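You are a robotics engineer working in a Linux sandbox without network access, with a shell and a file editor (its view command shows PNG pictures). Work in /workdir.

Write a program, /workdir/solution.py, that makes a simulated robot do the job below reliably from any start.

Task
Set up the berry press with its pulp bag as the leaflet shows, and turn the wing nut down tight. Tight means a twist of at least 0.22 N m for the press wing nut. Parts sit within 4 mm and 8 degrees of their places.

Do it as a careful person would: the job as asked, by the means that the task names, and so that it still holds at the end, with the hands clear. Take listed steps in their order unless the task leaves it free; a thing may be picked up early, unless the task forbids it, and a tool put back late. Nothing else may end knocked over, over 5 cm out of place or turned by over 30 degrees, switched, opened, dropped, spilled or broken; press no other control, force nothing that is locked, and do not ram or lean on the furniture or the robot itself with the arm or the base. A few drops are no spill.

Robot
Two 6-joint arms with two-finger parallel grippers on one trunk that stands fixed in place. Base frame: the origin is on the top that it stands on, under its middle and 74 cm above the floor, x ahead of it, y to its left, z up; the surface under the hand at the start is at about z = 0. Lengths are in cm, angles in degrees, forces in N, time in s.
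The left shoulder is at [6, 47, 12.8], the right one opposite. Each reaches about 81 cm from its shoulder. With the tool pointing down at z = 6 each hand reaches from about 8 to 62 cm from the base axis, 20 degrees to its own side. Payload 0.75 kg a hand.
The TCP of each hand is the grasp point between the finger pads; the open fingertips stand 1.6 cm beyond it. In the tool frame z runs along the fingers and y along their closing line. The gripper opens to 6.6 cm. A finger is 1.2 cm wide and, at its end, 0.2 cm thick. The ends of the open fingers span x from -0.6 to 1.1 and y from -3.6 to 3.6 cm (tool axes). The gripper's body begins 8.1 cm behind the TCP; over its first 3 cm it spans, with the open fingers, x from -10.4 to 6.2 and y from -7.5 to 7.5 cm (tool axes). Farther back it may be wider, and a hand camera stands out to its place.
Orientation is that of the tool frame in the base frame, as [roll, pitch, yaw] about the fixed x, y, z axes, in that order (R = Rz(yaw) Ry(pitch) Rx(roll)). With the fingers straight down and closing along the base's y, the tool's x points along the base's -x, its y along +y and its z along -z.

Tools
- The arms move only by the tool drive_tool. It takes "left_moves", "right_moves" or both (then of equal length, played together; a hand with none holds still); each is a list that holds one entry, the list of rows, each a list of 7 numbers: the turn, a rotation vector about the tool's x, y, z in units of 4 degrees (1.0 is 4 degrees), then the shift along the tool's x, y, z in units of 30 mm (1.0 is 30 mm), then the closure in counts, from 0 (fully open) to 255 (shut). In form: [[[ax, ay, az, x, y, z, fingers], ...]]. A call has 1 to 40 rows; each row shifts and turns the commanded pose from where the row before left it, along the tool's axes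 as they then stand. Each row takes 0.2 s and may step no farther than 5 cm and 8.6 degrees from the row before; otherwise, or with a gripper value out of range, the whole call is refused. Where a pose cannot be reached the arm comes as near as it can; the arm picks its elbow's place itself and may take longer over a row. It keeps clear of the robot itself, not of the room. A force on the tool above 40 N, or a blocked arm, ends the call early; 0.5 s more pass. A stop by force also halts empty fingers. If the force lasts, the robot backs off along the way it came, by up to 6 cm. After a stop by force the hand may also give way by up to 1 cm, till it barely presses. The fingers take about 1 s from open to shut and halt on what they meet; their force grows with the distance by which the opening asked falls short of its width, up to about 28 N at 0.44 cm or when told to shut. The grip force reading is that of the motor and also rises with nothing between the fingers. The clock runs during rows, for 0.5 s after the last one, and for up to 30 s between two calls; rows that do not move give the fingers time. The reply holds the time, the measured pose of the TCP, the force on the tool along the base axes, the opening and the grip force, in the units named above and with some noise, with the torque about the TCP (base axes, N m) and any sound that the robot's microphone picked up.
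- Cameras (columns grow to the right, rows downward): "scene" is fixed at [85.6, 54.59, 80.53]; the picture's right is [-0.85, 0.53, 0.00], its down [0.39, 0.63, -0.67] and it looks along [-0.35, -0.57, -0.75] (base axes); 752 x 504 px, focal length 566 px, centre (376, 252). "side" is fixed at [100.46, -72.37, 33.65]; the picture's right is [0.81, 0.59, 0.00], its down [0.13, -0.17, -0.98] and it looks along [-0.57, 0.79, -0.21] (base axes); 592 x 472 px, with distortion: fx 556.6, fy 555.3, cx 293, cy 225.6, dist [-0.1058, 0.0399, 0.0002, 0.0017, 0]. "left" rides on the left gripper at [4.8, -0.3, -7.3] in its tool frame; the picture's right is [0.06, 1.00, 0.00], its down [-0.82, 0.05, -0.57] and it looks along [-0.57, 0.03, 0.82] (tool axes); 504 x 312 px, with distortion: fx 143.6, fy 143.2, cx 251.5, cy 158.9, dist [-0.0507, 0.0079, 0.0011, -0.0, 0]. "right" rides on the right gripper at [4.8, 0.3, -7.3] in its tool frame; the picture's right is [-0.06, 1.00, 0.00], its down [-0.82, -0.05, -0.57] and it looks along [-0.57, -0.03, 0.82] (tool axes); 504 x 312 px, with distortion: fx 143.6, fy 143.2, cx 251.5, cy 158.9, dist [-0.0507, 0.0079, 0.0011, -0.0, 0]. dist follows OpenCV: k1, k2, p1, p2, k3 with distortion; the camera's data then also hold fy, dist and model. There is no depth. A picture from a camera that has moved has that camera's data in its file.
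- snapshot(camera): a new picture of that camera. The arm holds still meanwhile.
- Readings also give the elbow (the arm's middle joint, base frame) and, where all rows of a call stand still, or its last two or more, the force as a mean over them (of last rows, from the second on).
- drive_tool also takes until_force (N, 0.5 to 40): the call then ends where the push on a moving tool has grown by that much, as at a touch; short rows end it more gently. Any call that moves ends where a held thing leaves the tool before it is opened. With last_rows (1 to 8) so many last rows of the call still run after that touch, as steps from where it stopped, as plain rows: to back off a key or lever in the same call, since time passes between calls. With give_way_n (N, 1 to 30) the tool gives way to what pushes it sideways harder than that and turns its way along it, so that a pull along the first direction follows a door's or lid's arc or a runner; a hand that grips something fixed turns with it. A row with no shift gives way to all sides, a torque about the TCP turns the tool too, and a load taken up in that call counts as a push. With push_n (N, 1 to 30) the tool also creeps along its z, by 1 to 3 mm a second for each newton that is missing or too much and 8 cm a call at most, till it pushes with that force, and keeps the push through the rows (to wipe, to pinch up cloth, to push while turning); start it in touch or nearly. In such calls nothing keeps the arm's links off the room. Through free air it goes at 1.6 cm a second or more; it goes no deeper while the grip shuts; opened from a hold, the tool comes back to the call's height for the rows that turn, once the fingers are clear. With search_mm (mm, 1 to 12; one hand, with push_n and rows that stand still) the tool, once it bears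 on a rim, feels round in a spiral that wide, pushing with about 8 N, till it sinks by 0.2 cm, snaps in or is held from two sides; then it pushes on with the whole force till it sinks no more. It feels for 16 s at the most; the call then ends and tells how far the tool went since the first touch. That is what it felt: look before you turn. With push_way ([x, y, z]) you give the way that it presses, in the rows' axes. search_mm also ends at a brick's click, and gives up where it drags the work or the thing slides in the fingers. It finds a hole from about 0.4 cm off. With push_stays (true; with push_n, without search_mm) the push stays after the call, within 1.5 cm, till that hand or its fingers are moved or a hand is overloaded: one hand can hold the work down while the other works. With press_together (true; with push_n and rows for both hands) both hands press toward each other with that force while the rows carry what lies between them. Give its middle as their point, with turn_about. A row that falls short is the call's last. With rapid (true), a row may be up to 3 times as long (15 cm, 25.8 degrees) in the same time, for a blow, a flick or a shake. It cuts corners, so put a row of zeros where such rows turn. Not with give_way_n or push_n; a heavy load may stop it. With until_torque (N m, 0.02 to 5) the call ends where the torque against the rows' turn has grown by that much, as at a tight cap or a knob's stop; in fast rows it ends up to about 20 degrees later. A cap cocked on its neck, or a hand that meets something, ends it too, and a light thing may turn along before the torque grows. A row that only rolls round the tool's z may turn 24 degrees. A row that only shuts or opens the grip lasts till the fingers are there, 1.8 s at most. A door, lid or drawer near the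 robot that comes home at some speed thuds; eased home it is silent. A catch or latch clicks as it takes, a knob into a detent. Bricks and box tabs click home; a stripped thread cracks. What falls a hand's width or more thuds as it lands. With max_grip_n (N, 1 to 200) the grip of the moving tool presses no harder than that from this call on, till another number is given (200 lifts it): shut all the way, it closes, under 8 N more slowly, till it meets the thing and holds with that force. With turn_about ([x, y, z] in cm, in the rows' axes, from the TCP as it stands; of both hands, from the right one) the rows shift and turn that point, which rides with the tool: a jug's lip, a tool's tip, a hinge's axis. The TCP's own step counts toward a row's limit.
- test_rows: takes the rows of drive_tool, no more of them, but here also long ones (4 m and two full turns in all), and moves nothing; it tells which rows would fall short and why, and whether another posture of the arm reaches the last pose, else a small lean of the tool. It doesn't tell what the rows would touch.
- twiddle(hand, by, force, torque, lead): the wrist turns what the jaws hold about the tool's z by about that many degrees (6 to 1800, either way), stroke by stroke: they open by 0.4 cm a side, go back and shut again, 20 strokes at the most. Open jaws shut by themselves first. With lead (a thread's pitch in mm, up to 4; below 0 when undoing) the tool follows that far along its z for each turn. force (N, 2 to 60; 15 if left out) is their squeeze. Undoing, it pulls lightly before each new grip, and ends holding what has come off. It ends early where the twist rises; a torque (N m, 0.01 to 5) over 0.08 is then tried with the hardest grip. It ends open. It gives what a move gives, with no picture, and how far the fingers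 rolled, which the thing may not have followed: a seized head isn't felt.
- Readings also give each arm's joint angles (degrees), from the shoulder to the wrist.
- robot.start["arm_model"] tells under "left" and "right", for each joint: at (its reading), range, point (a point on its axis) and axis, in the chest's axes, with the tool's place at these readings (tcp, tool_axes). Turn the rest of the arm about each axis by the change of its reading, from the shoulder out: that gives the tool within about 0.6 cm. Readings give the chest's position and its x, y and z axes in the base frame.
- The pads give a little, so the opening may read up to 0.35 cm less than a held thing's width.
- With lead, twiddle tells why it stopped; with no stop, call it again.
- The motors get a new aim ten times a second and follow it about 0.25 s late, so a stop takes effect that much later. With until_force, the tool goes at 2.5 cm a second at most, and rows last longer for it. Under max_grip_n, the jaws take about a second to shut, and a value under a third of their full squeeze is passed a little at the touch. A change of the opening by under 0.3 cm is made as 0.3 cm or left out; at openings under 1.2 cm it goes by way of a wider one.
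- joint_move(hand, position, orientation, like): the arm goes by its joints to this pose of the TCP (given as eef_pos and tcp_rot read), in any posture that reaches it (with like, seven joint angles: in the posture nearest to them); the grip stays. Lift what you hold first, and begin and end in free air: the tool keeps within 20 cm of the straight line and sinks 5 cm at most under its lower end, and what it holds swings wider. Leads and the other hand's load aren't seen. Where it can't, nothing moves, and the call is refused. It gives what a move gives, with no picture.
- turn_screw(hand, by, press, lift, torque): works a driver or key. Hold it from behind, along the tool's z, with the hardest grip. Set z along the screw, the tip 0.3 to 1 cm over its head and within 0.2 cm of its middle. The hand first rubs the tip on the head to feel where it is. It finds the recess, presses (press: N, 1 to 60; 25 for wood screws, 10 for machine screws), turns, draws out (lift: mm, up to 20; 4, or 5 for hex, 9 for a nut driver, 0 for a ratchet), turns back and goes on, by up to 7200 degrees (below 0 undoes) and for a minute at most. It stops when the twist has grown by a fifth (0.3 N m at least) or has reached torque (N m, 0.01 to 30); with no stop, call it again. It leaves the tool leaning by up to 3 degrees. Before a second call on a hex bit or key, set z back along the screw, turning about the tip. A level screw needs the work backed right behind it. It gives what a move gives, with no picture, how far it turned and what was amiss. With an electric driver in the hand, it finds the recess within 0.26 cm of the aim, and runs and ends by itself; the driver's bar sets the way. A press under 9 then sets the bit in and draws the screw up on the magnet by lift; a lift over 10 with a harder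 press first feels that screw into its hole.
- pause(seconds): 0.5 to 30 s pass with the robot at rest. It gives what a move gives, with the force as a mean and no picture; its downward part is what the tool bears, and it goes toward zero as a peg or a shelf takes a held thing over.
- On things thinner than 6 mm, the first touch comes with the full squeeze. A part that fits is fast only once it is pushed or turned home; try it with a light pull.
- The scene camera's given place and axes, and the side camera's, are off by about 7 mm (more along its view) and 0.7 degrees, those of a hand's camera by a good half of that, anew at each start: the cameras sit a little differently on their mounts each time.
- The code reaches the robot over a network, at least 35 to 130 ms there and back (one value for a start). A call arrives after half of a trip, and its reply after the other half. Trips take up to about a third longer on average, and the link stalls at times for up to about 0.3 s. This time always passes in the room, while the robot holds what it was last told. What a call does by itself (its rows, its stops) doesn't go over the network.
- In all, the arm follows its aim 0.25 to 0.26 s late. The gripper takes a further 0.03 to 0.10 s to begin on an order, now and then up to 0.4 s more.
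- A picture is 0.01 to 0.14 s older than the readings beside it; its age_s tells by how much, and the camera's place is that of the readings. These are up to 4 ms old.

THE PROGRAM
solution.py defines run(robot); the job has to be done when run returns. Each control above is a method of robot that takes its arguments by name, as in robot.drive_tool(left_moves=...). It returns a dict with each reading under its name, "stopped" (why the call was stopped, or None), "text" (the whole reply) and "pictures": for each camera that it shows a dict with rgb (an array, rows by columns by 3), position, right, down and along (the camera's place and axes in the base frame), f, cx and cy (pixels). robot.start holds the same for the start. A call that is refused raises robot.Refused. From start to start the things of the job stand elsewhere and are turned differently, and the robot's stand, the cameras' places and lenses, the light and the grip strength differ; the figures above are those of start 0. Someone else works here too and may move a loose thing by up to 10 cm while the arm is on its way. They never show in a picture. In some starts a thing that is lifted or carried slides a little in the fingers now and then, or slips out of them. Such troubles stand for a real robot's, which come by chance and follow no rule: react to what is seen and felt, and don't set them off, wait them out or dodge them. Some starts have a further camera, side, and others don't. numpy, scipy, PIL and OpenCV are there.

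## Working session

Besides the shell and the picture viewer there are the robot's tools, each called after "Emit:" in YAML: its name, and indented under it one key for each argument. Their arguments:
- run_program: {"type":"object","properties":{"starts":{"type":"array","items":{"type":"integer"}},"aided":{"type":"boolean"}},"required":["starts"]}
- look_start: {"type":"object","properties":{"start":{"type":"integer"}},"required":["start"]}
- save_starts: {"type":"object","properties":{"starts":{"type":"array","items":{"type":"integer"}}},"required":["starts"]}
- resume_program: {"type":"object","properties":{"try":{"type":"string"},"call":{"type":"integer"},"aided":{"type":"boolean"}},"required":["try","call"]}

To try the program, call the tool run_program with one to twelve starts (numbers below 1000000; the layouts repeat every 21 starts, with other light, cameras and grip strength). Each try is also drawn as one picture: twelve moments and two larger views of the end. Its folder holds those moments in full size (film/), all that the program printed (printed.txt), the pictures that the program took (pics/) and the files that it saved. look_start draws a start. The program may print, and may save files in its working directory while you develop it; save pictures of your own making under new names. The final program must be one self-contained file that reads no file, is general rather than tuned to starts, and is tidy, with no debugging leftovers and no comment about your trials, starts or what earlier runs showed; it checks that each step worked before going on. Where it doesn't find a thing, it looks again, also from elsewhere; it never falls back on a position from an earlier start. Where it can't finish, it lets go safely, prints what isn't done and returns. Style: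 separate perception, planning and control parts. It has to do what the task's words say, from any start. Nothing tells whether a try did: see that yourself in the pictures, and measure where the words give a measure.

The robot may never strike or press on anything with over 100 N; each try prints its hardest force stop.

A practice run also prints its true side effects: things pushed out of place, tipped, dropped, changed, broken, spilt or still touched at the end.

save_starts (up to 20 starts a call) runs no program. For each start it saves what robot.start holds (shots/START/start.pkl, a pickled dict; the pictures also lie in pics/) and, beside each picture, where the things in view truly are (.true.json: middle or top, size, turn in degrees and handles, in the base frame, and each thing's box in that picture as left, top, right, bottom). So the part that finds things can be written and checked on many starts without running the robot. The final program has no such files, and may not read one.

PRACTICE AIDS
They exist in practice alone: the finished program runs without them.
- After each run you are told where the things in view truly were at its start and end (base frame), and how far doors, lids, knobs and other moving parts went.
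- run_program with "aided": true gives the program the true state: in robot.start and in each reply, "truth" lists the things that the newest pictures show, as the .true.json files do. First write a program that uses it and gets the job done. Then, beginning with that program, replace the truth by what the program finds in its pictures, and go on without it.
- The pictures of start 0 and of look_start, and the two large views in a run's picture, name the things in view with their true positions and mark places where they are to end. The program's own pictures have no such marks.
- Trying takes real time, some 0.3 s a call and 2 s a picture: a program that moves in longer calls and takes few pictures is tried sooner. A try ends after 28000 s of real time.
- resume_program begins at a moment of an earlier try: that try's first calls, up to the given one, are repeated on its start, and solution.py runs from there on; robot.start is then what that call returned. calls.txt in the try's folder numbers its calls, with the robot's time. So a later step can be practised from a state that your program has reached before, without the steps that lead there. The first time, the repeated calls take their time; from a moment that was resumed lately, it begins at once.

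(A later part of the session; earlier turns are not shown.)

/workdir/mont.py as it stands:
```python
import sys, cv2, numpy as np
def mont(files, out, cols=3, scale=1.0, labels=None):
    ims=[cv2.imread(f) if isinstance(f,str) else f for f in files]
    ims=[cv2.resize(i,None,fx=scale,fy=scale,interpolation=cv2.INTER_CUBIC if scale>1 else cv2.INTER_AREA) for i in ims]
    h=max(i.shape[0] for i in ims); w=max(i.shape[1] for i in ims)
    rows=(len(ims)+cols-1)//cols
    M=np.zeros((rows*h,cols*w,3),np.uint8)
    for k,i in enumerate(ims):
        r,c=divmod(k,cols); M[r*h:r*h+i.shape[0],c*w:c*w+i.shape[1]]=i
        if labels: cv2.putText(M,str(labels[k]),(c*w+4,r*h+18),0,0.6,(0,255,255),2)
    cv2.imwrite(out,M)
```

```bash
cd /workdir && ls -la && ls src runs tmp 2>/dev/null && wc -l src/* *.py && cat xlib.py logger.py dev.py
```

```text
total 108
drwxr-xr-x  8 agent agent 4096 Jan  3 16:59 .
drwxr-xr-x 22 root  root  4096 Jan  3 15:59 ..
-rw-r--r--  1 agent agent 5475 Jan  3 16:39 dev.py
-rw-r--r--  1 agent agent  792 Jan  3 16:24 ex1.py
-rw-r--r--  1 agent agent 1250 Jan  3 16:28 ex2.py
-rw-r--r--  1 agent agent 1402 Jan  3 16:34 ex3.py
-rw-r--r--  1 agent agent 1596 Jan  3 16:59 ex4.py
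-rw-r--r--  1 agent agent  856 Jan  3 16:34 logger.py
-rw-r--r--  1 agent agent  623 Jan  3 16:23 mont.py
drwxr-xr-x  2 agent agent 4096 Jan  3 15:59 pics
drwxr-xr-x  9 agent agent 4096 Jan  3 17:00 runs
drwxr-xr-x 42 agent agent 4096 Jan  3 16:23 shots
-rw-r--r--  1 agent agent 7106 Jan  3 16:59 solution.py
drwxr-xr-x  2 agent agent 4096 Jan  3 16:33 src
drwxr-xr-x  3 agent agent 4096 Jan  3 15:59 start0
-rw-r--r--  1 agent agent  534 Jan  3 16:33 t1.py
-rw-r--r--  1 agent agent 1594 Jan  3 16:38 t2.py
-rw-r--r--  1 agent agent 1052 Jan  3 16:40 t3.py
-rw-r--r--  1 agent agent 1181 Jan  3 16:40 t4.py
-rw-r--r--  1 agent agent 2493 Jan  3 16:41 t5.py
-rw-r--r--  1 agent agent 1618 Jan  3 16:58 t6.py
-rw-r--r--  1 agent agent 1683 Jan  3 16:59 t7.py
drwxr-xr-x  2 agent agent 4096 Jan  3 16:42 tmp
-rw-r--r--  1 agent agent 4654 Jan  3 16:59 xlib.py
runs:
003_start1
004_start0
005_start0
006_start0
006_start21
006_start42
007_start21

src:
a_geometry.py
a_kit.py
b_vision.py

tmp:
a.png
b.png
cal.pkl
dims.pkl
fd.pkl
  166 src/a_geometry.py
   76 src/a_kit.py
  173 src/b_vision.py
   96 dev.py
   21 ex1.py
   24 ex2.py
   24 ex3.py
   28 ex4.py
   23 logger.py
   11 mont.py
  136 solution.py
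   10 t1.py
   16 t2.py
   22 t3.py
   19 t4.py
   38 t5.py
   27 t6.py
   27 t7.py
   85 xlib.py
 1022 total
import numpy as np, pickle, time
from scipy.spatial.transform import Rotation as Rot
VERB=False
def rpy(a): return Rot.from_euler('xyz',a,degrees=True).as_matrix()
def Rz(d): return Rot.from_euler('z',d,degrees=True).as_matrix()
def Ry(d): return Rot.from_euler('y',d,degrees=True).as_matrix()
def Rx(d): return Rot.from_euler('x',d,degrees=True).as_matrix()
DOWN=np.diag([-1.,1,-1])
def down(yaw=0,pitch=0): return Rz(yaw)@Ry(pitch)@DOWN
class Arm:
    def __init__(s,robot,side):
        s.r=robot; s.side=side; s.last=robot.start
        s.p,s.R=s.meas(); s.g=0
    def meas(s): return np.array(s.last[s.side+'_eef_pos'],float),rpy(s.last[s.side+'_tcp_rot'])
    def rows(s,p,R,g=None,step=3.0,ang=8.0,hold=0):
        g=s.g if g is None else g
        rv=Rot.from_matrix(s.R.T@R).as_rotvec()
        n=int(max(1,np.ceil(np.linalg.norm(p-s.p)/step),np.ceil(np.degrees(np.linalg.norm(rv))/ang)))
        d=(p-s.p)/n; Rc=s.R.copy(); out=[]
        for i in range(n):
            out.append(list(np.degrees(rv)/n/4)+list(Rc.T@d/3)+[g])
            Rc=Rc@Rot.from_rotvec(rv/n).as_matrix()
        out+= [[0]*6+[g]]*hold
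        s.p=np.array(p,float); s.R=R.copy(); s.g=g
        return [[float(v) for v in r] for r in out]
    def go(s,p,R=None,g=None,step=3.0,hold=0,**k):
        R=s.R if R is None else R
        rows=s.rows(np.array(p,float),R,g,step,hold=hold)
        for i in range(0,len(rows),40):
            s.last=s.r.drive_tool(**{s.side+'_moves':[rows[i:i+40]]},**k)
        mp,mR=s.meas()
        if VERB: print(s.side,'t',s.last['time_s'],'cmd',np.round(s.p,2),'err',np.round(mp-s.p,2),'rerr',np.round(np.degrees(Rot.from_matrix(mR@s.R.T).as_rotvec()),1),'F',s.last[s.side+'_force'],'M',s.last[s.side+'_moment'],'w',s.last[s.side+'_gripper_width'],'q',s.last[s.side+'_joint angles'],s.last['stopped'],list(s.last.get('pictures',{})))
        return s.last
L1=np.hypot(30,6); A1=np.degrees(np.arctan2(6,30)); L2=30.0; L3=20.0
SH={'left':np.array([6,47,12.8]),'right':np.array([6,-47,12.8])}
SG={'left':-1,'right':1}
T0=np.array([[0,0,1.],[0,1,0],[-1,0,0]])  # tool axes in the wrist frame (x along the forearm)
def fk(side,q):
    q1,q2,q4,q5,q6,q7=q; s=SG[side]
    R1=Rz(s*q1); e=SH[side]+R1@Ry(q2)@np.array([6,0,30.]); Rf=R1@Ry(q2+q4-90); w=e+Rf@np.array([L2,0,0])
    R=Rf@Rx(s*q5)@Ry(q6)@Rx(s*q7)@T0
    return w+L3*R[:,2],R
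def ik(side,p,R):
    s=SG[side]; w=np.asarray(p)-L3*R[:,2]-SH[side]
    r=np.hypot(w[0],w[1]); d=np.linalg.norm(w)
    if d>L1+L2-0.01: return None
    az=np.degrees(np.arctan2(w[1],w[0]))
    bend=np.degrees(np.arccos(np.clip((d*d-L1*L1-L2*L2)/(2*L1*L2),-1,1)))
    el=np.degrees(np.arctan2(w[2],r)+np.arctan2(L2*np.sin(np.radians(bend)),L1+L2*np.cos(np.radians(bend))))
    q2=90-A1-el; q4=bend+A1
    M=(Rz(az)@Ry(q2+q4-90)).T@R@T0.T
    a,b,c=Rot.from_matrix(M).as_euler('XYX',degrees=True)
    return np.array([s*az,q2,q4,s*a,b,s*c])
def lean(az,th,roll=0): return Rz(az)@Ry(-th)@DOWN@Rz(roll)
def jrows(a,p,R,g=None,hold=0):
    """rows along a joint-space line"""
    q0=ik(a.side,a.p,a.R); q1=ik(a.side,np.array(p,float),R)
    if q1 is None or q0 is None: print('UNREACH',p); return None
    if abs(q1[5])>174 or q1[4]>125 or abs(q1[3])>174: print('LIMIT',q1); return None
    n=1
    while True:
        P=[fk(a.side,q0+(q1-q0)*k/n) for k in range(n+1)]
        if all(np.linalg.norm(P[i+1][0]-P[i][0])<3 and np.degrees(Rot.from_matrix(P[i][1].T@P[i+1][1]).magnitude())<7.9 for i in range(n)): break
        n+=1
    rows=[]
    for pp,RR in P[1:]: rows+=a.rows(pp,RR,g)
    return rows+[[0.]*6+[a.g]]*hold
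def jgo(a,p,R,g=None,hold=0,**k):
    rows=jrows(a,p,R,g,hold)
    if rows is None: return False
    for i in range(0,len(rows),40): a.last=a.r.drive_tool(**{a.side+'_moves':[rows[i:i+40]]},**k)
    mp,mR=a.meas()
    if VERB: print(a.side,'t',a.last['time_s'],'cmd',np.round(a.p,2),'err',np.round(mp-a.p,2),'dq',np.round(np.delete(a.last[a.side+'_joint angles'],2)-ik(a.side,a.p,a.R),1),'F',a.last[a.side+'_force'],a.last['stopped'])
    return True
def snapcmd(a):
    a.p=np.round(a.p); a.p[2]=25; a.R=DOWN.copy()
def view(a,t,az,th,d=5,roll=0,up=16):
    R=lean(az,th,roll); p=np.array(t,float)-d*R[:,2]
    if ik(a.side,p,R) is None: print('skip',t,az,th); return
    jgo(a,[a.p[0],a.p[1],max(up,a.p[2])],a.R)
    if jgo(a,[p[0],p[1],max(up,p[2])],R) and jgo(a,p+[0,0,.7],R): a.r.snapshot(camera=a.side)
def sync(a,p,R):
    a.last=a.r.joint_move(hand=a.side,position=[float(v) for v in p],orientation=[float(v) for v in Rot.from_matrix(R).as_euler('xyz',degrees=True)])
    a.p=np.array(p,float); a.R=R.copy(); return a.last
def qm(a): return np.delete(a.last[a.side+'_joint angles'],2)

class Logged:
    """Development only: records every call and reply."""
    def __init__(s,robot):
        s._r=robot; s.start=robot.start; s.Refused=robot.Refused; s._log=[]; s._add('start',{},robot.start)
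    def _add(s,name,k,r):
        import cv2
        d={a:b for a,b in r.items() if a!='pictures'}
        d['pictures']={c:{a:(b if a!='rgb' else cv2.imencode('.png',b)[1]) for a,b in p.items()} for c,p in r.get('pictures',{}).items()}
        s._log.append((name,k,d))
    def note(s,tag,**k): s._log.append(('note',tag,k))
    def __getattr__(s,name):
        def call(**k):
            r=getattr(s._r,name)(**k); s._add(name,k,r); return r
        return call
    def save(s):
        import pickle
        pickle.dump(s._log,open('log.pkl','wb'))
_run=run
def run(robot):
    robot=Logged(robot)
    try: _run(robot)
    finally: robot.save()
import json,glob,pickle,os,time,sys
from mont import mont
for f in sorted(glob.glob('/workdir/src/[ab]_*.py')): exec(compile(open(f).read(),f,'exec'))
np.set_printoptions(precision=2,suppress=True,linewidth=170)
def loadpic(png):
    d=json.load(open(png[:-4]+'.json')); d['rgb']=cv2.imread(png)[:,:,::-1].copy(); return d
NAMES={'berry press base':'base','drain grate':'grate','berry pulp bag':'bag','slatted press drum':'drum','half-round press plate':'plate','press block':'block','press yoke':'yoke','thrust ring':'ring','press wing nut':'nut','leaflet':'leaflet','project board':'board'}
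def truth_pose(t):
    k=NAMES[t['name']]; c=t['centre']; T=flat_pose(c[0],c[1],c[2]-t['size'][2]/2,t['yaw'])
    if k=='plate': T=T@pose((0,-2.6,0))
    if k=='board': T[2,3]=0.9
    return k,T
def draw(view,bodies,scale=3,crop=None,col=(0,255,0),gain=1):
    im=cv2.resize(cv2.convertScaleAbs(view.rgb[:,:,::-1],alpha=gain),None,fx=scale,fy=scale,interpolation=cv2.INTER_CUBIC)
    for b in bodies:
        if not b.shown: continue
        o=Outline(view,b,bodies,spacing=max(1,5/scale),most=2000)
        for p in np.round((o.pixels+0.5)*scale-0.5).astype(int): im[p[1]:p[1]+1+(scale>3),p[0]:p[0]+1+(scale>3)]=col
    if crop is not None:
        x,y,w,h=[int(v*scale) for v in crop]; x=max(0,min(x,im.shape[1]-w)); y=max(0,min(y,im.shape[0]-h)); im=im[y:y+h,x:x+w]
    return im
def around(view,b,w,h=None):
    p=view.pixels(apply(b.T,b.mesh.centre)); h=h or w; return (p[0]-w/2,p[1]-h/2,w,h)
def loadlog(run):
    L=pickle.load(open(glob.glob(f'/workdir/runs/{run}*/log.pkl')[0],'rb'))
    return L
def pic(p):
    p=dict(p); p['rgb']=cv2.imdecode(p['rgb'],cv2.IMREAD_COLOR); return p
import inspect
def read_tool(r,side): return pose(r[side+'_eef_pos'],Rotation.from_euler('xyz',r[side+'_tcp_rot'],degrees=True).as_matrix())
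def ba(groups,dims,free,blurs=(2,1.5,1,1,.7,.7),its=3,verbose=True,dsig=0.3):
    """groups: [(views,bodies)], each body has .kind (and .kw); dims: kind->dict, free: [(kind,name)]"""
    d0={k:dims[k[0]][k[1]] for k in free}
    for blur in blurs:
      cache={}
      def get(b):
        key=(b.kind,str(getattr(b,'kw',{})))
        if key not in cache:
            fn=globals()[b.kind+'_mesh']; kw={**dims[b.kind],**getattr(b,'kw',{})}; m=fn(**kw)
            cache[key]=(m,[(i,(fn(**{**kw,n:kw[n]+1e-3}).points-m.points)/1e-3) for i,(k,n) in enumerate(free) if k==b.kind])
        return cache[key]
      G=[]
      for views,bodies in groups:
        for b in bodies: b.mesh,b.dV=get(b)
        O=[Outline(v,b,bodies+getattr(v,'own',[])) for v in views for b in bodies if b.shown]; O=[o for o in O if len(o.local)>3]
        for o in O:
            o.scan(np.ceil(2.5*blur)); o.slopes=o.gradients(apply(o.body.T,o.local)); i0,i1,f=o.dev
            o.dl=[(i,dV[i0]*(1-f[:,None])+dV[i1]*f[:,None]) for i,dV in o.body.dV]
        G.append(O)
      nd=len(free)
      for it in range(its):
        Hd=np.eye(nd)/dsig**2; gd=np.array([d0[k]-dims[k[0]][k[1]] for k in free])/dsig**2; back=[]
        for (views,bodies),O in zip(groups,G):
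            th=[t for t in views+bodies if t.trust is not None]; sl={id(t):np.arange(6*i,6*i+6) for i,t in enumerate(th)}; n=6*len(th)
            H=np.zeros((n+nd,n+nd)); g=np.zeros(n+nd)
            for t in th: s=sl[id(t)]; H[np.ix_(s,s)]+=t.trust; g[s]+=t.trust@twist_between(t.T,t.prior)
            for o in O:
                P,gap,w=o.pull(blur); w=w/(1+.5*blur**2); J=[];I=[]
                for t,sg in ((o.body,1),(o.view,-1)):
                    if id(t) in sl: J.append(sg*np.hstack([o.slopes,np.cross(P-t.T[:3,3],o.slopes)])); I+=list(sl[id(t)])
                for i,dl in o.dl: J.append(((dl@o.body.T[:3,:3].T)*o.slopes).sum(1)[:,None]); I.append(n+i)
                if not J: continue
                J=np.hstack(J); H[np.ix_(I,I)]+=J.T@(w[:,None]*J); g[I]+=J.T@(w*gap)
            Hi=np.linalg.inv(H[:n,:n]); K=Hi@H[:n,n:]; Hd+=H[n:,n:]-H[n:,:n]@K; gd+=g[n:]-K.T@g[:n]; back.append((th,sl,Hi@g[:n],K))
        dd=np.linalg.solve(Hd,gd)*1.3
        for k,v in zip(free,dd): dims[k[0]][k[1]]+=v
        for O in G:
            for o in O:
                for i,dl in o.dl: o.local=o.local+dl*dd[i]
        for th,sl,x,K in back:
            st=1.3*x-K@dd
            for t in th: t.T=moved(t.T,st[sl[id(t)]])
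    if verbose:
        sd=np.sqrt(np.diag(np.linalg.inv(Hd)))
        for kind in dims:
            z=[f"{n}={dims[k][n]:.2f}"+('?' if s>.03 else '') for (k,n),s in zip(free,sd) if k==kind]
            if z: print(kind,', '.join(z))
    for views,bodies in groups:
        for b in bodies: b.mesh=globals()[b.kind+'_mesh'](**{**dims[b.kind],**getattr(b,'kw',{})})
def defaults(kind): return {n:p.default for n,p in inspect.signature(globals()[kind+'_mesh']).parameters.items() if n!='side'}
def mk(kind,T,trust=None,**kw):
    b=Body(globals()[kind+'_mesh'](**kw),T,trust); b.kind=kind; b.kw=kw; return b
def setdims(dims,nd=2):
    import re
    s=open('/workdir/src/a_kit.py').read()
    for k,d in dims.items():
        m=re.search(r'def %s_mesh\((.*?)\):'%k,s,re.S); t=m.group(1)
        for n,v in d.items(): t=re.sub(r'\b%s=-?[\d.]+'%n,'%s=%s'%(n,round(float(v),nd)),t)
        s=s[:m.start(1)]+t+s[m.end(1):]
    open('/workdir/src/a_kit.py','w').write(s)
def fingers(w,T=np.eye(4),show=(True,False)):
    B=[]
    for kind,sh in zip(('wedge','knuckle'),show):
        for sg in (1,-1):
            b=mk(kind,T@pose((0,sg*w/2,0)),side=sg); b.shown=sh; B.append(b)
    return B
```

```bash
cd /workdir && cat src/a_geometry.py src/a_kit.py
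```

```text
import cv2
import numpy as np
from scipy.spatial.transform import Rotation

# =============================================================================
# Geometry: poses (4 x 4, cm), meshes of the kit, the arm's kinematics
# =============================================================================

UP = np.array([0.0, 0.0, 1.0])
DOWN = np.diag([-1.0, 1.0, -1.0])


def rot(axis, degrees):
    c, s = np.cos(np.radians(degrees)), np.sin(np.radians(degrees))
    if axis == "x":
        return np.array([[1, 0, 0], [0, c, -s], [0, s, c]])
    if axis == "y":
        return np.array([[c, 0, s], [0, 1, 0], [-s, 0, c]])
    return np.array([[c, -s, 0], [s, c, 0], [0, 0, 1]])


def pose(position=(0, 0, 0), axes=np.eye(3)):
    T = np.eye(4)
    T[:3, :3], T[:3, 3] = axes, position
    return T


def flat_pose(x, y, z, yaw=0.0):
    return pose((x, y, z), rot("z", yaw))


def inv(T):
    return pose(-T[:3, :3].T @ T[:3, 3], T[:3, :3].T)


def apply(T, points):
    return np.asarray(points, float) @ T[:3, :3].T + T[:3, 3]


def shifted(T, shift):
    return pose(T[:3, 3] + shift, T[:3, :3])


def exp_rot(vector):
    return cv2.Rodrigues(np.asarray(vector, float))[0]


def log_rot(axes):
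    return Rotation.from_matrix(axes).as_rotvec()


def moved(T, twist):
    """T shifted by twist[:3] and turned about its own origin by twist[3:] (base axes, rad)."""
    return pose(T[:3, 3] + twist[:3], exp_rot(twist[3:]) @ T[:3, :3])


def twist_between(A, B):
    """The twist that takes pose A to pose B."""
    return np.r_[B[:3, 3] - A[:3, 3], log_rot(B[:3, :3] @ A[:3, :3].T)]


def unit(vectors):
    vectors = np.asarray(vectors, float)
    return vectors / (np.linalg.norm(vectors, axis=-1, keepdims=True) + 1e-12)


def heading(vector):
    return np.degrees(np.arctan2(vector[1], vector[0]))


def yaw_of(T):
    return heading(T[:3, 0])


def tilt_of(T):
    return np.degrees(np.arccos(np.clip(T[2, 2], -1, 1)))


def wrap(degrees, period=360.0):
    return (degrees + period / 2) % period - period / 2


def lean_axes(towards, lean):
    """Tool axes with the fingers leaning by `lean` from straight down towards a heading."""
    return rot("z", towards) @ rot("y", -lean) @ DOWN


def triangulate(outline):
    """Ear clipping of a simple anticlockwise polygon."""
    def turn(a, b, c):
        return (b[0] - a[0]) * (c[1] - a[1]) - (b[1] - a[1]) * (c[0] - a[0])
    left, triangles = list(range(len(outline))), []
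    while len(left) > 2:
        for k in range(len(left)):
            ear = left[k - 2], left[k - 1], left[k]
            a, b, c = (outline[i] for i in ear)
            if turn(a, b, c) > 1e-9 and not any(
                    min(turn(a, b, outline[i]), turn(b, c, outline[i]), turn(c, a, outline[i])) > -1e-9
                    for i in left if i not in ear):
                triangles.append(ear)
                del left[k - 1]
                break
        else:
            break
    return triangles


def prism(outline, low, high, stuff, place=np.eye(4)):
    """A solid: an anticlockwise outline in xy, raised from z = low to z = high."""
    n = len(outline)
    points = [(x, y, z) for z in (low, high) for x, y in outline]
    caps = triangulate(outline)
    faces = [t[::-1] for t in caps] + [tuple(i + n for i in t) for t in caps]
    for i in range(n):
        j = (i + 1) % n
        faces += [(i, j, j + n), (i, j + n, i + n)]
    return apply(place, points), np.array(faces), [stuff] * len(faces)


def box(x0, x1, y0, y1, z0, z1, stuff, place=np.eye(4)):
    return prism([(x0, y0), (x1, y0), (x1, y1), (x0, y1)], z0, z1, stuff, place)


def upright_prism(outline, y0, y1, stuff):
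    """A solid: an anticlockwise outline in xz, reaching from y = y0 to y = y1."""
    return prism(outline, -y1, -y0, stuff, pose(axes=rot("x", 90)))


def turned(profile, stuff, sides=24, place=np.eye(4)):
    """A solid of revolution about z from a closed anticlockwise (radius, z) profile."""
    n = len(profile)
    angles = np.arange(sides) * 2 * np.pi / sides
    grow = 1 + (np.pi / sides) ** 2 / 3
    points = [(grow * r * np.cos(a), grow * r * np.sin(a), z) for r, z in profile for a in angles]
    faces = []
    for i in range(n):
        j = (i + 1) % n
        for k in range(sides):
            a, b, c, d = (row * sides + (col % sides if profile[row][0] else 0)
                          for row, col in ((i, k), (i, k + 1), (j, k + 1), (j, k)))
            faces += [t for t in ((a, b, c), (a, c, d)) if len(set(t)) == 3]
    return apply(place, points), np.array(faces), [stuff] * len(faces)


def tube(inner, outer, low, high, stuff, sides=24, place=np.eye(4)):
    return turned([(inner, low), (outer, low), (outer, high), (inner, high)], stuff, sides, place)


class Mesh:
    """Closed solids as triangles, with the edges that a picture can show."""

    def __init__(self, *solids):
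        starts = np.cumsum([0] + [len(s[0]) for s in solids])
        self.points = np.vstack([s[0] for s in solids])
        self.faces = np.vstack([s[1] + k for s, k in zip(solids, starts)])
        self.stuff = np.concatenate([s[2] for s in solids])
        a, b, c = self.points[self.faces].transpose(1, 0, 2)
        self.normals = unit(np.cross(b - a, c - a))
        self.offsets = (self.normals * a).sum(1)
        face_of = {(t[k - 1], t[k]): i for i, t in enumerate(self.faces.tolist()) for k in range(3)}
        edges = np.array([(i, j, f, face_of[j, i]) for (i, j), f in face_of.items() if i < j and (j, i) in face_of])
        bend = (self.normals[edges[:, 2]] * self.normals[edges[:, 3]]).sum(1)
        self.edges = edges[bend < 0.9999]
        self.sharp = bend[bend < 0.9999] < 0.78
        self.centre = (self.points.min(0) + self.points.max(0)) / 2
        self.radius = np.linalg.norm(self.points - self.centre, axis=1).max()


# What things are made of, as far as their colour goes.
RED, PINK, WHITE, BLACK, BRASS, BROWN, PINE, STEEL, MAT, PAPER = range(10)

BOARD_TOP = 0.9


def base_mesh(r=7.9, wall=0.45, under=2.2, floor=2.7, rim=3.9, red=7.2, rod=0.47, top=16.8):
    pan = turned([(0, under), (r, under), (r, rim), (r - wall, rim), (r - wall, floor), (0, floor)], RED, 48)
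    return Mesh(pan, tube(0, rod, floor, red, RED, 16), tube(0, rod, red, top, STEEL, 16))


def grate_mesh(r=5.25, disc=0.5, hub=1.15, bore=0.6, top=2.6):
    return Mesh(turned([(bore, 0), (r, 0), (r, disc), (hub, disc), (hub, top), (bore, top)], WHITE, 36))


def bag_mesh(r=4.95, bore=1.4, top=4.0, r1=4.92, z1=3.2, r2=4.6, z2=3.7, r3=3.6, r4=2.2, z4=3.95, r5=1.6, z5=3.65, z6=3.0):
    half = [(r, 2.5), (r1, z1), (r2, z2), (r3, top), (r4, z4), (r5, z5), (bore, z6)]
    return Mesh(turned(half + [(r, top - z) for r, z in half[::-1]], PINK, 28))


def drum_mesh(inner=5.4, outer=6.1, top=7.0, band=6.2, z0=0.8, z1=1.6, z2=5.4, z3=6.2):
    return Mesh(tube(inner, outer, 0, top, PINE, 40), tube(outer, band, z0, z1, STEEL, 40),
                tube(outer, band, z2, z3, STEEL, 40))


def plate_mesh(r=5.2, gap=0.1, notch=0.75, disc=1.0, y0=1.8, y1=3.4, end=3.7, a=1.1, b=3.1, seat=2.6, top=3.2):
    def arc(radius, n):
        edge = np.arcsin(gap / radius)
        return [(radius * np.cos(t), radius * np.sin(t)) for t in np.linspace(edge, np.pi - edge, n)]
    batten = [(-end, disc), (end, disc), (end, top), (b, top), (b, seat), (a, seat), (a, top),
              (-a, top), (-a, seat), (-b, seat), (-b, top), (-end, top)]
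    return Mesh(prism(arc(r, 19) + arc(notch, 7)[::-1], 0, disc, BROWN), upright_prism(batten, y0, y1, PINE))


def block_mesh(w=0.9, l=4.5, top=2.0):
    return Mesh(box(-w, w, -l, l, 0, top, BROWN))


def yoke_mesh(l=3.8, w=1.8, low=0.0, deck=1.25, boss=1.3, bore=0.65, top=2.5):
    return Mesh(box(-l, l, -w, w, low, deck, BLACK), tube(bore, boss, deck, top, BLACK))


def ring_mesh(r=1.6, bore=0.65, top=1.0):
    return Mesh(tube(bore, r, 0, top, BRASS))


def nut_mesh(hub=1.25, bore=0.6, neck=2.0, half=0.35, span=3.3, z0=0.3, z1=0.8, z2=2.3, x2=2.8, top=2.8, x3=2.0):
    wing = [(hub - 0.1, z0), (span, z1), (span, z2), (x2, top), (x3, top), (hub - 0.1, neck)]
    return Mesh(tube(bore, hub, 0, neck, RED), upright_prism(wing, -half, half, RED),
                upright_prism([(-x, z) for x, z in wing[::-1]], -half, half, RED))


def board_mesh(l=34.0, w=26.5, lip=0.5):
    return Mesh(box(-l, l, -w, w, -BOARD_TOP, -0.01, PINE), box(lip - l, l - lip, lip - w, w - lip, -0.01, 0, MAT))


def leaflet_mesh(l=21.0, front=-9.65, crest=5.5, back=9.65, top=26.5):
    return Mesh(prism([(front, 0), (back, 0), (crest, top)], -l, l, PAPER, pose(axes=rot("z", 90) @ rot("x", 90))))


def mirrored(side, *solids):
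    return Mesh(*[(p * [1, side, 1], f[:, ::side], s) for p, f, s in solids])


def wedge_mesh(side=1, t0=-0.21, t1=0.81, tz=1.6, ty=-0.02, thin=0.03, hx=-2.79, hy=0.69, fx=1.83, fy=0.7, oy=3.08):
    """The tapering part of a finger in the tool's axes, its tip's inner face at y = 0."""
    corners = [(t0, ty, tz), (t1, ty, tz), (t1, ty + thin, tz), (t0, ty + thin, tz),
               (hx, hy, -5.5), (fx, fy, -4.3), (fx, oy, -4.3), (hx, oy + 0.3, -5.5)]
    return mirrored(side, (np.array(corners), box(0, 1, 0, 1, 0, 1, BLACK)[1][:, ::-1], [BLACK] * 12))


def knuckle_mesh(side=1, kx=1.65, kz=-4.75, kr=1.0, k0=0.62, k1=2.6, bx=1.8, b0=-2.3):
    return mirrored(side, tube(0, kr, k0, k1, BLACK, 16, pose((kx, 0, kz), rot("x", -90))),
                    box(b0, bx, k0, k1, -8.1, -5.2, BLACK))
```

```bash
cd /workdir && cat src/b_vision.py; cat mont.py
```

```text
# =============================================================================
# Perception, part 1: fitting the meshes to pictures
# =============================================================================

def information(shift, tilt, yaw=None):
    """Inverse covariance of a twist from standard deviations (cm; degrees)."""
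    turn = np.radians([tilt, tilt, tilt if yaw is None else yaw])
    return np.diag(1 / np.r_[np.broadcast_to(shift, 3), turn] ** 2)


class Placed:
    """Something with a pose, and what is believed about it before a fit (None: it is fixed)."""

    def __init__(self, T, trust=None):
        self.T, self.prior, self.trust = T, T, trust


class Body(Placed):
    def __init__(self, mesh, T, trust=None, shown=True):
        super().__init__(T, trust)
        self.mesh, self.shown = mesh, shown


class View(Placed):
    """One picture with its lens; the pose's axes are right, down and along."""

    def __init__(self, picture, trust=None):
        u, _, vt = np.linalg.svd(np.column_stack([picture[k] for k in ("right", "down", "along")]))
        super().__init__(pose(picture["position"], u @ vt), trust)
        self.rgb = np.asarray(picture["rgb"])
        self.focal = np.array([picture["f"], picture.get("fy", picture["f"])])
        self.middle = np.array([picture["cx"], picture["cy"]]) - (0 if "dist" in picture else 0.5)
        self.dist = np.array(picture.get("dist", np.zeros(5)), float)
        self.size = np.array(self.rgb.shape[1::-1])
        tone = np.sqrt(self.rgb.astype(np.float32) + 8)
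        r, g, b = cv2.split(tone)
        self.channels = cv2.merge([(r + 2 * g + b) / 4, 1.2 * (r - g), 0.9 * ((r + g) / 2 - b)])

    def pixels(self, points):
        """Pixels of base frame points; those behind the camera land far outside the picture."""
        local = apply(inv(self.T), points)
        depth = np.maximum(local[..., 2], 1e-2)
        x, y = np.clip(local[..., 0] / depth, -6, 6), np.clip(local[..., 1] / depth, -6, 6)
        x = np.where(local[..., 2] > 0.5, x, 6)
        k1, k2, p1, p2, k3 = self.dist
        r2 = x * x + y * y
        gain = 1 + r2 * (k1 + r2 * (k2 + r2 * k3))
        bent = np.stack([x * gain + 2 * p1 * x * y + p2 * (r2 + 2 * x * x),
                         y * gain + p1 * (r2 + 2 * y * y) + 2 * p2 * x * y], -1)
        return bent * self.focal + self.middle

    def inside(self, pixels, margin=3):
        return ((pixels >= margin) & (pixels <= self.size - 1 - margin)).all(-1)

    def look_up(self, image, pixels):
        """Bilinear samples of an image at an (n, m, 2) array of pixels."""
        return cv2.remap(image, pixels.astype(np.float32), None, cv2.INTER_LINEAR, borderMode=cv2.BORDER_REPLICATE)


def hidden(eye, points, bodies, slack=0.12):
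    """Which points lie behind a body, seen from eye."""
    result = np.zeros(len(points), bool)
    for body in bodies:
        to_local = inv(body.T)
        mesh, local_eye = body.mesh, apply(to_local, eye)
        rays = apply(to_local, points) - local_eye
        lengths = np.linalg.norm(rays, axis=1)
        along = np.clip(rays @ (mesh.centre - local_eye) / lengths ** 2, 0, 1)
        near = np.linalg.norm(local_eye + along[:, None] * rays - mesh.centre, axis=1) < mesh.radius
        near = np.flatnonzero(near & ~result)
        facing = mesh.normals @ local_eye - mesh.offsets > 1e-3
        if len(near) and facing.any():
            corners = mesh.points[mesh.faces[facing]] - local_eye
            solver = np.linalg.inv(corners.transpose(0, 2, 1)).astype(np.float32)
            ends = (rays[near] * (1 - slack / lengths[near, None])).astype(np.float32)
            a, b, c = (ends @ solver[:, k].T for k in range(3))
            result[near] = ((np.minimum(np.minimum(a, b), c) > 0) & (a + b + c > 1)).any(1)
    return result


class Outline:
    """Points on the edges of one body that one view shows."""

    def __init__(self, view, body, bodies, spacing=2.5, most=500):
        self.view, self.body = view, body
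        mesh, eye = body.mesh, view.T[:3, 3]
        facing = mesh.normals @ apply(inv(body.T), eye) > mesh.offsets
        one, other = facing[mesh.edges[:, 2]], facing[mesh.edges[:, 3]]
        drawn = (one != other) | (mesh.sharp & one)
        edges, rim, first = mesh.edges[drawn], (one != other)[drawn], one[drawn]
        starts = mesh.points[np.where(first, edges[:, 0], edges[:, 1])]
        ends = mesh.points[np.where(first, edges[:, 1], edges[:, 0])]
        a, b = (unit(apply(body.T, p) - eye) for p in (starts, ends))
        total = np.r_[0, np.cumsum(np.linalg.norm(a - b, axis=1) * view.focal[0])]
        step = max(spacing, total[-1] / most)
        marks = np.arange(step / 2, total[-1], step)
        k = np.searchsorted(total, marks) - 1
        local = starts[k] + ((marks - total[k]) / np.diff(total)[k])[:, None] * (ends - starts)[k]
        points = apply(body.T, local)
        pixels = view.pixels(points)
        tangents = unit(view.pixels(points + 0.02 * unit(ends - starts)[k] @ body.T[:3, :3].T) - pixels)
        keep = view.inside(pixels)
        keep[keep] = ~hidden(eye, points[keep], bodies)
        self.all = len(keep)
        self.dev = (np.where(first, edges[:, 0], edges[:, 1])[k][keep], np.where(first, edges[:, 1], edges[:, 0])[k][keep], ((marks - total[k]) / np.diff(total)[k])[keep])  # DEV
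        self.local, self.pixels, self.tangents, self.rim = local[keep], pixels[keep], tangents[keep], rim[k][keep]
        self.stuff = mesh.stuff[np.where(first, edges[:, 2], edges[:, 3])][k][keep]
        self.normals = self.tangents[:, ::-1] * [-1, 1]

    def scan(self, reach):
        """Look across each edge point for steps in the picture: their offsets and strengths."""
        offsets = np.arange(-reach - 1, reach + 1.01, 0.5)
        line = self.pixels[:, None] + offsets[:, None] * self.normals[:, None]
        colours = sum(self.view.look_up(self.view.channels, line + side * self.tangents[:, None])
                      for side in (-1, 0, 1)) / 3
        slope = np.linalg.norm(colours[:, 2:] - colours[:, :-2], axis=2)
        before, peak, after = slope[:, :-2], slope[:, 1:-1], slope[:, 2:]
        is_step = (peak >= before) & (peak > after)
        self.offsets = offsets[2:-2] + 0.25 * (before - after) / np.minimum(before - 2 * peak + after, -1e-6) * is_step
        self.strengths = is_step * peak ** 2 / (peak ** 2 + 0.45 ** 2)

    def pull(self, blur):
        """How far each edge point should move across its edge, and the weight of that."""
        points = apply(self.body.T, self.local)
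        across = ((self.view.pixels(points) - self.pixels) * self.normals).sum(1)
        gaps = self.offsets - across[:, None]
        votes = self.strengths * np.exp(-0.5 * (gaps / blur) ** 2)
        total = votes.sum(1)
        return points, (votes * gaps).sum(1) / (total + 1e-9), total / (total + 0.25)

    def gradients(self, points):
        """Pixels across the edge for each cm that a point moves along the base axes."""
        here = self.view.pixels(points)
        return np.stack([((self.view.pixels(points + 0.01 * e) - here) * self.normals).sum(1)
                         for e in np.eye(3)], 1) / 0.01


def fit(views, bodies, blurs=(4, 2.5, 1.5, 1.0, 0.7), noise=1.2, most=500):
    """Move the free views and bodies till the edges agree. Returns the outlines and the covariance."""
    free = [thing for thing in views + bodies if thing.trust is not None]
    slot = {id(thing): slice(6 * i, 6 * i + 6) for i, thing in enumerate(free)}
    outlines, H = [], np.eye(6 * len(free))
    for blur in blurs:
        outlines = [Outline(view, body, bodies, most=most) for view in views for body in bodies
                    if body.shown and (id(view) in slot or id(body) in slot)]
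        outlines = [o for o in outlines if len(o.local)]
        for o in outlines:
            o.scan(np.ceil(2.5 * blur))
            o.slopes = o.gradients(apply(o.body.T, o.local))
        for _ in range(4):
            H, g = np.zeros((6 * len(free),) * 2), np.zeros(6 * len(free))
            for thing in free:
                s = slot[id(thing)]
                H[s, s] += thing.trust
                g[s] += thing.trust @ twist_between(thing.T, thing.prior)
            for o in outlines:
                points, gaps, weights = o.pull(blur)
                weights = weights / (noise ** 2 + 0.5 * blur ** 2)
                parts = [(slot[id(t)], sign * np.hstack([o.slopes, np.cross(points - t.T[:3, 3], o.slopes)]))
                         for t, sign in ((o.body, 1), (o.view, -1)) if id(t) in slot]
                for s, J in parts:
                    g[s] += J.T @ (weights * gaps)
                    for s2, J2 in parts:
                        H[s, s2] += J.T @ (weights[:, None] * J2)
            step = np.linalg.solve(H, g)
            for thing in free:
                thing.T = moved(thing.T, 1.3 * step[slot[id(thing)]])
    covariance = np.linalg.inv(H)
    for thing in free:
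        thing.covariance = covariance[slot[id(thing)], slot[id(thing)]]
    return outlines
import sys, cv2, numpy as np
def mont(files, out, cols=3, scale=1.0, labels=None):
    ims=[cv2.imread(f) if isinstance(f,str) else f for f in files]
    ims=[cv2.resize(i,None,fx=scale,fy=scale,interpolation=cv2.INTER_CUBIC if scale>1 else cv2.INTER_AREA) for i in ims]
    h=max(i.shape[0] for i in ims); w=max(i.shape[1] for i in ims)
    rows=(len(ims)+cols-1)//cols
    M=np.zeros((rows*h,cols*w,3),np.uint8)
    for k,i in enumerate(ims):
        r,c=divmod(k,cols); M[r*h:r*h+i.shape[0],c*w:c*w+i.shape[1]]=i
        if labels: cv2.putText(M,str(labels[k]),(c*w+4,r*h+18),0,0.6,(0,255,255),2)
    cv2.imwrite(out,M)
```

View /workdir/start0/pics/000_scene.png

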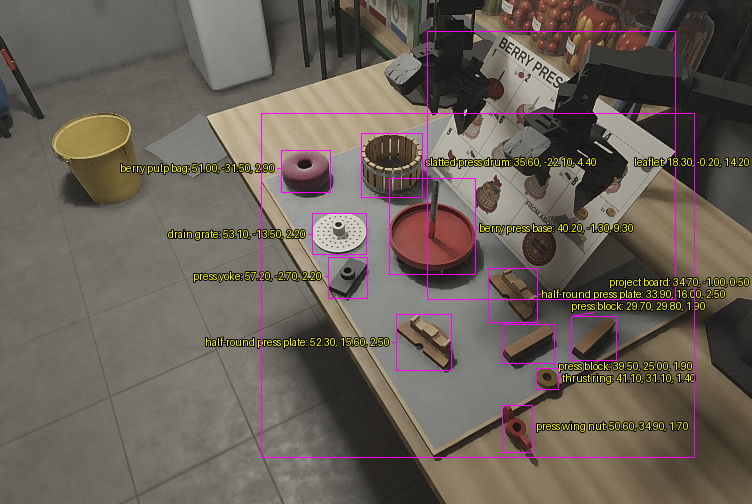

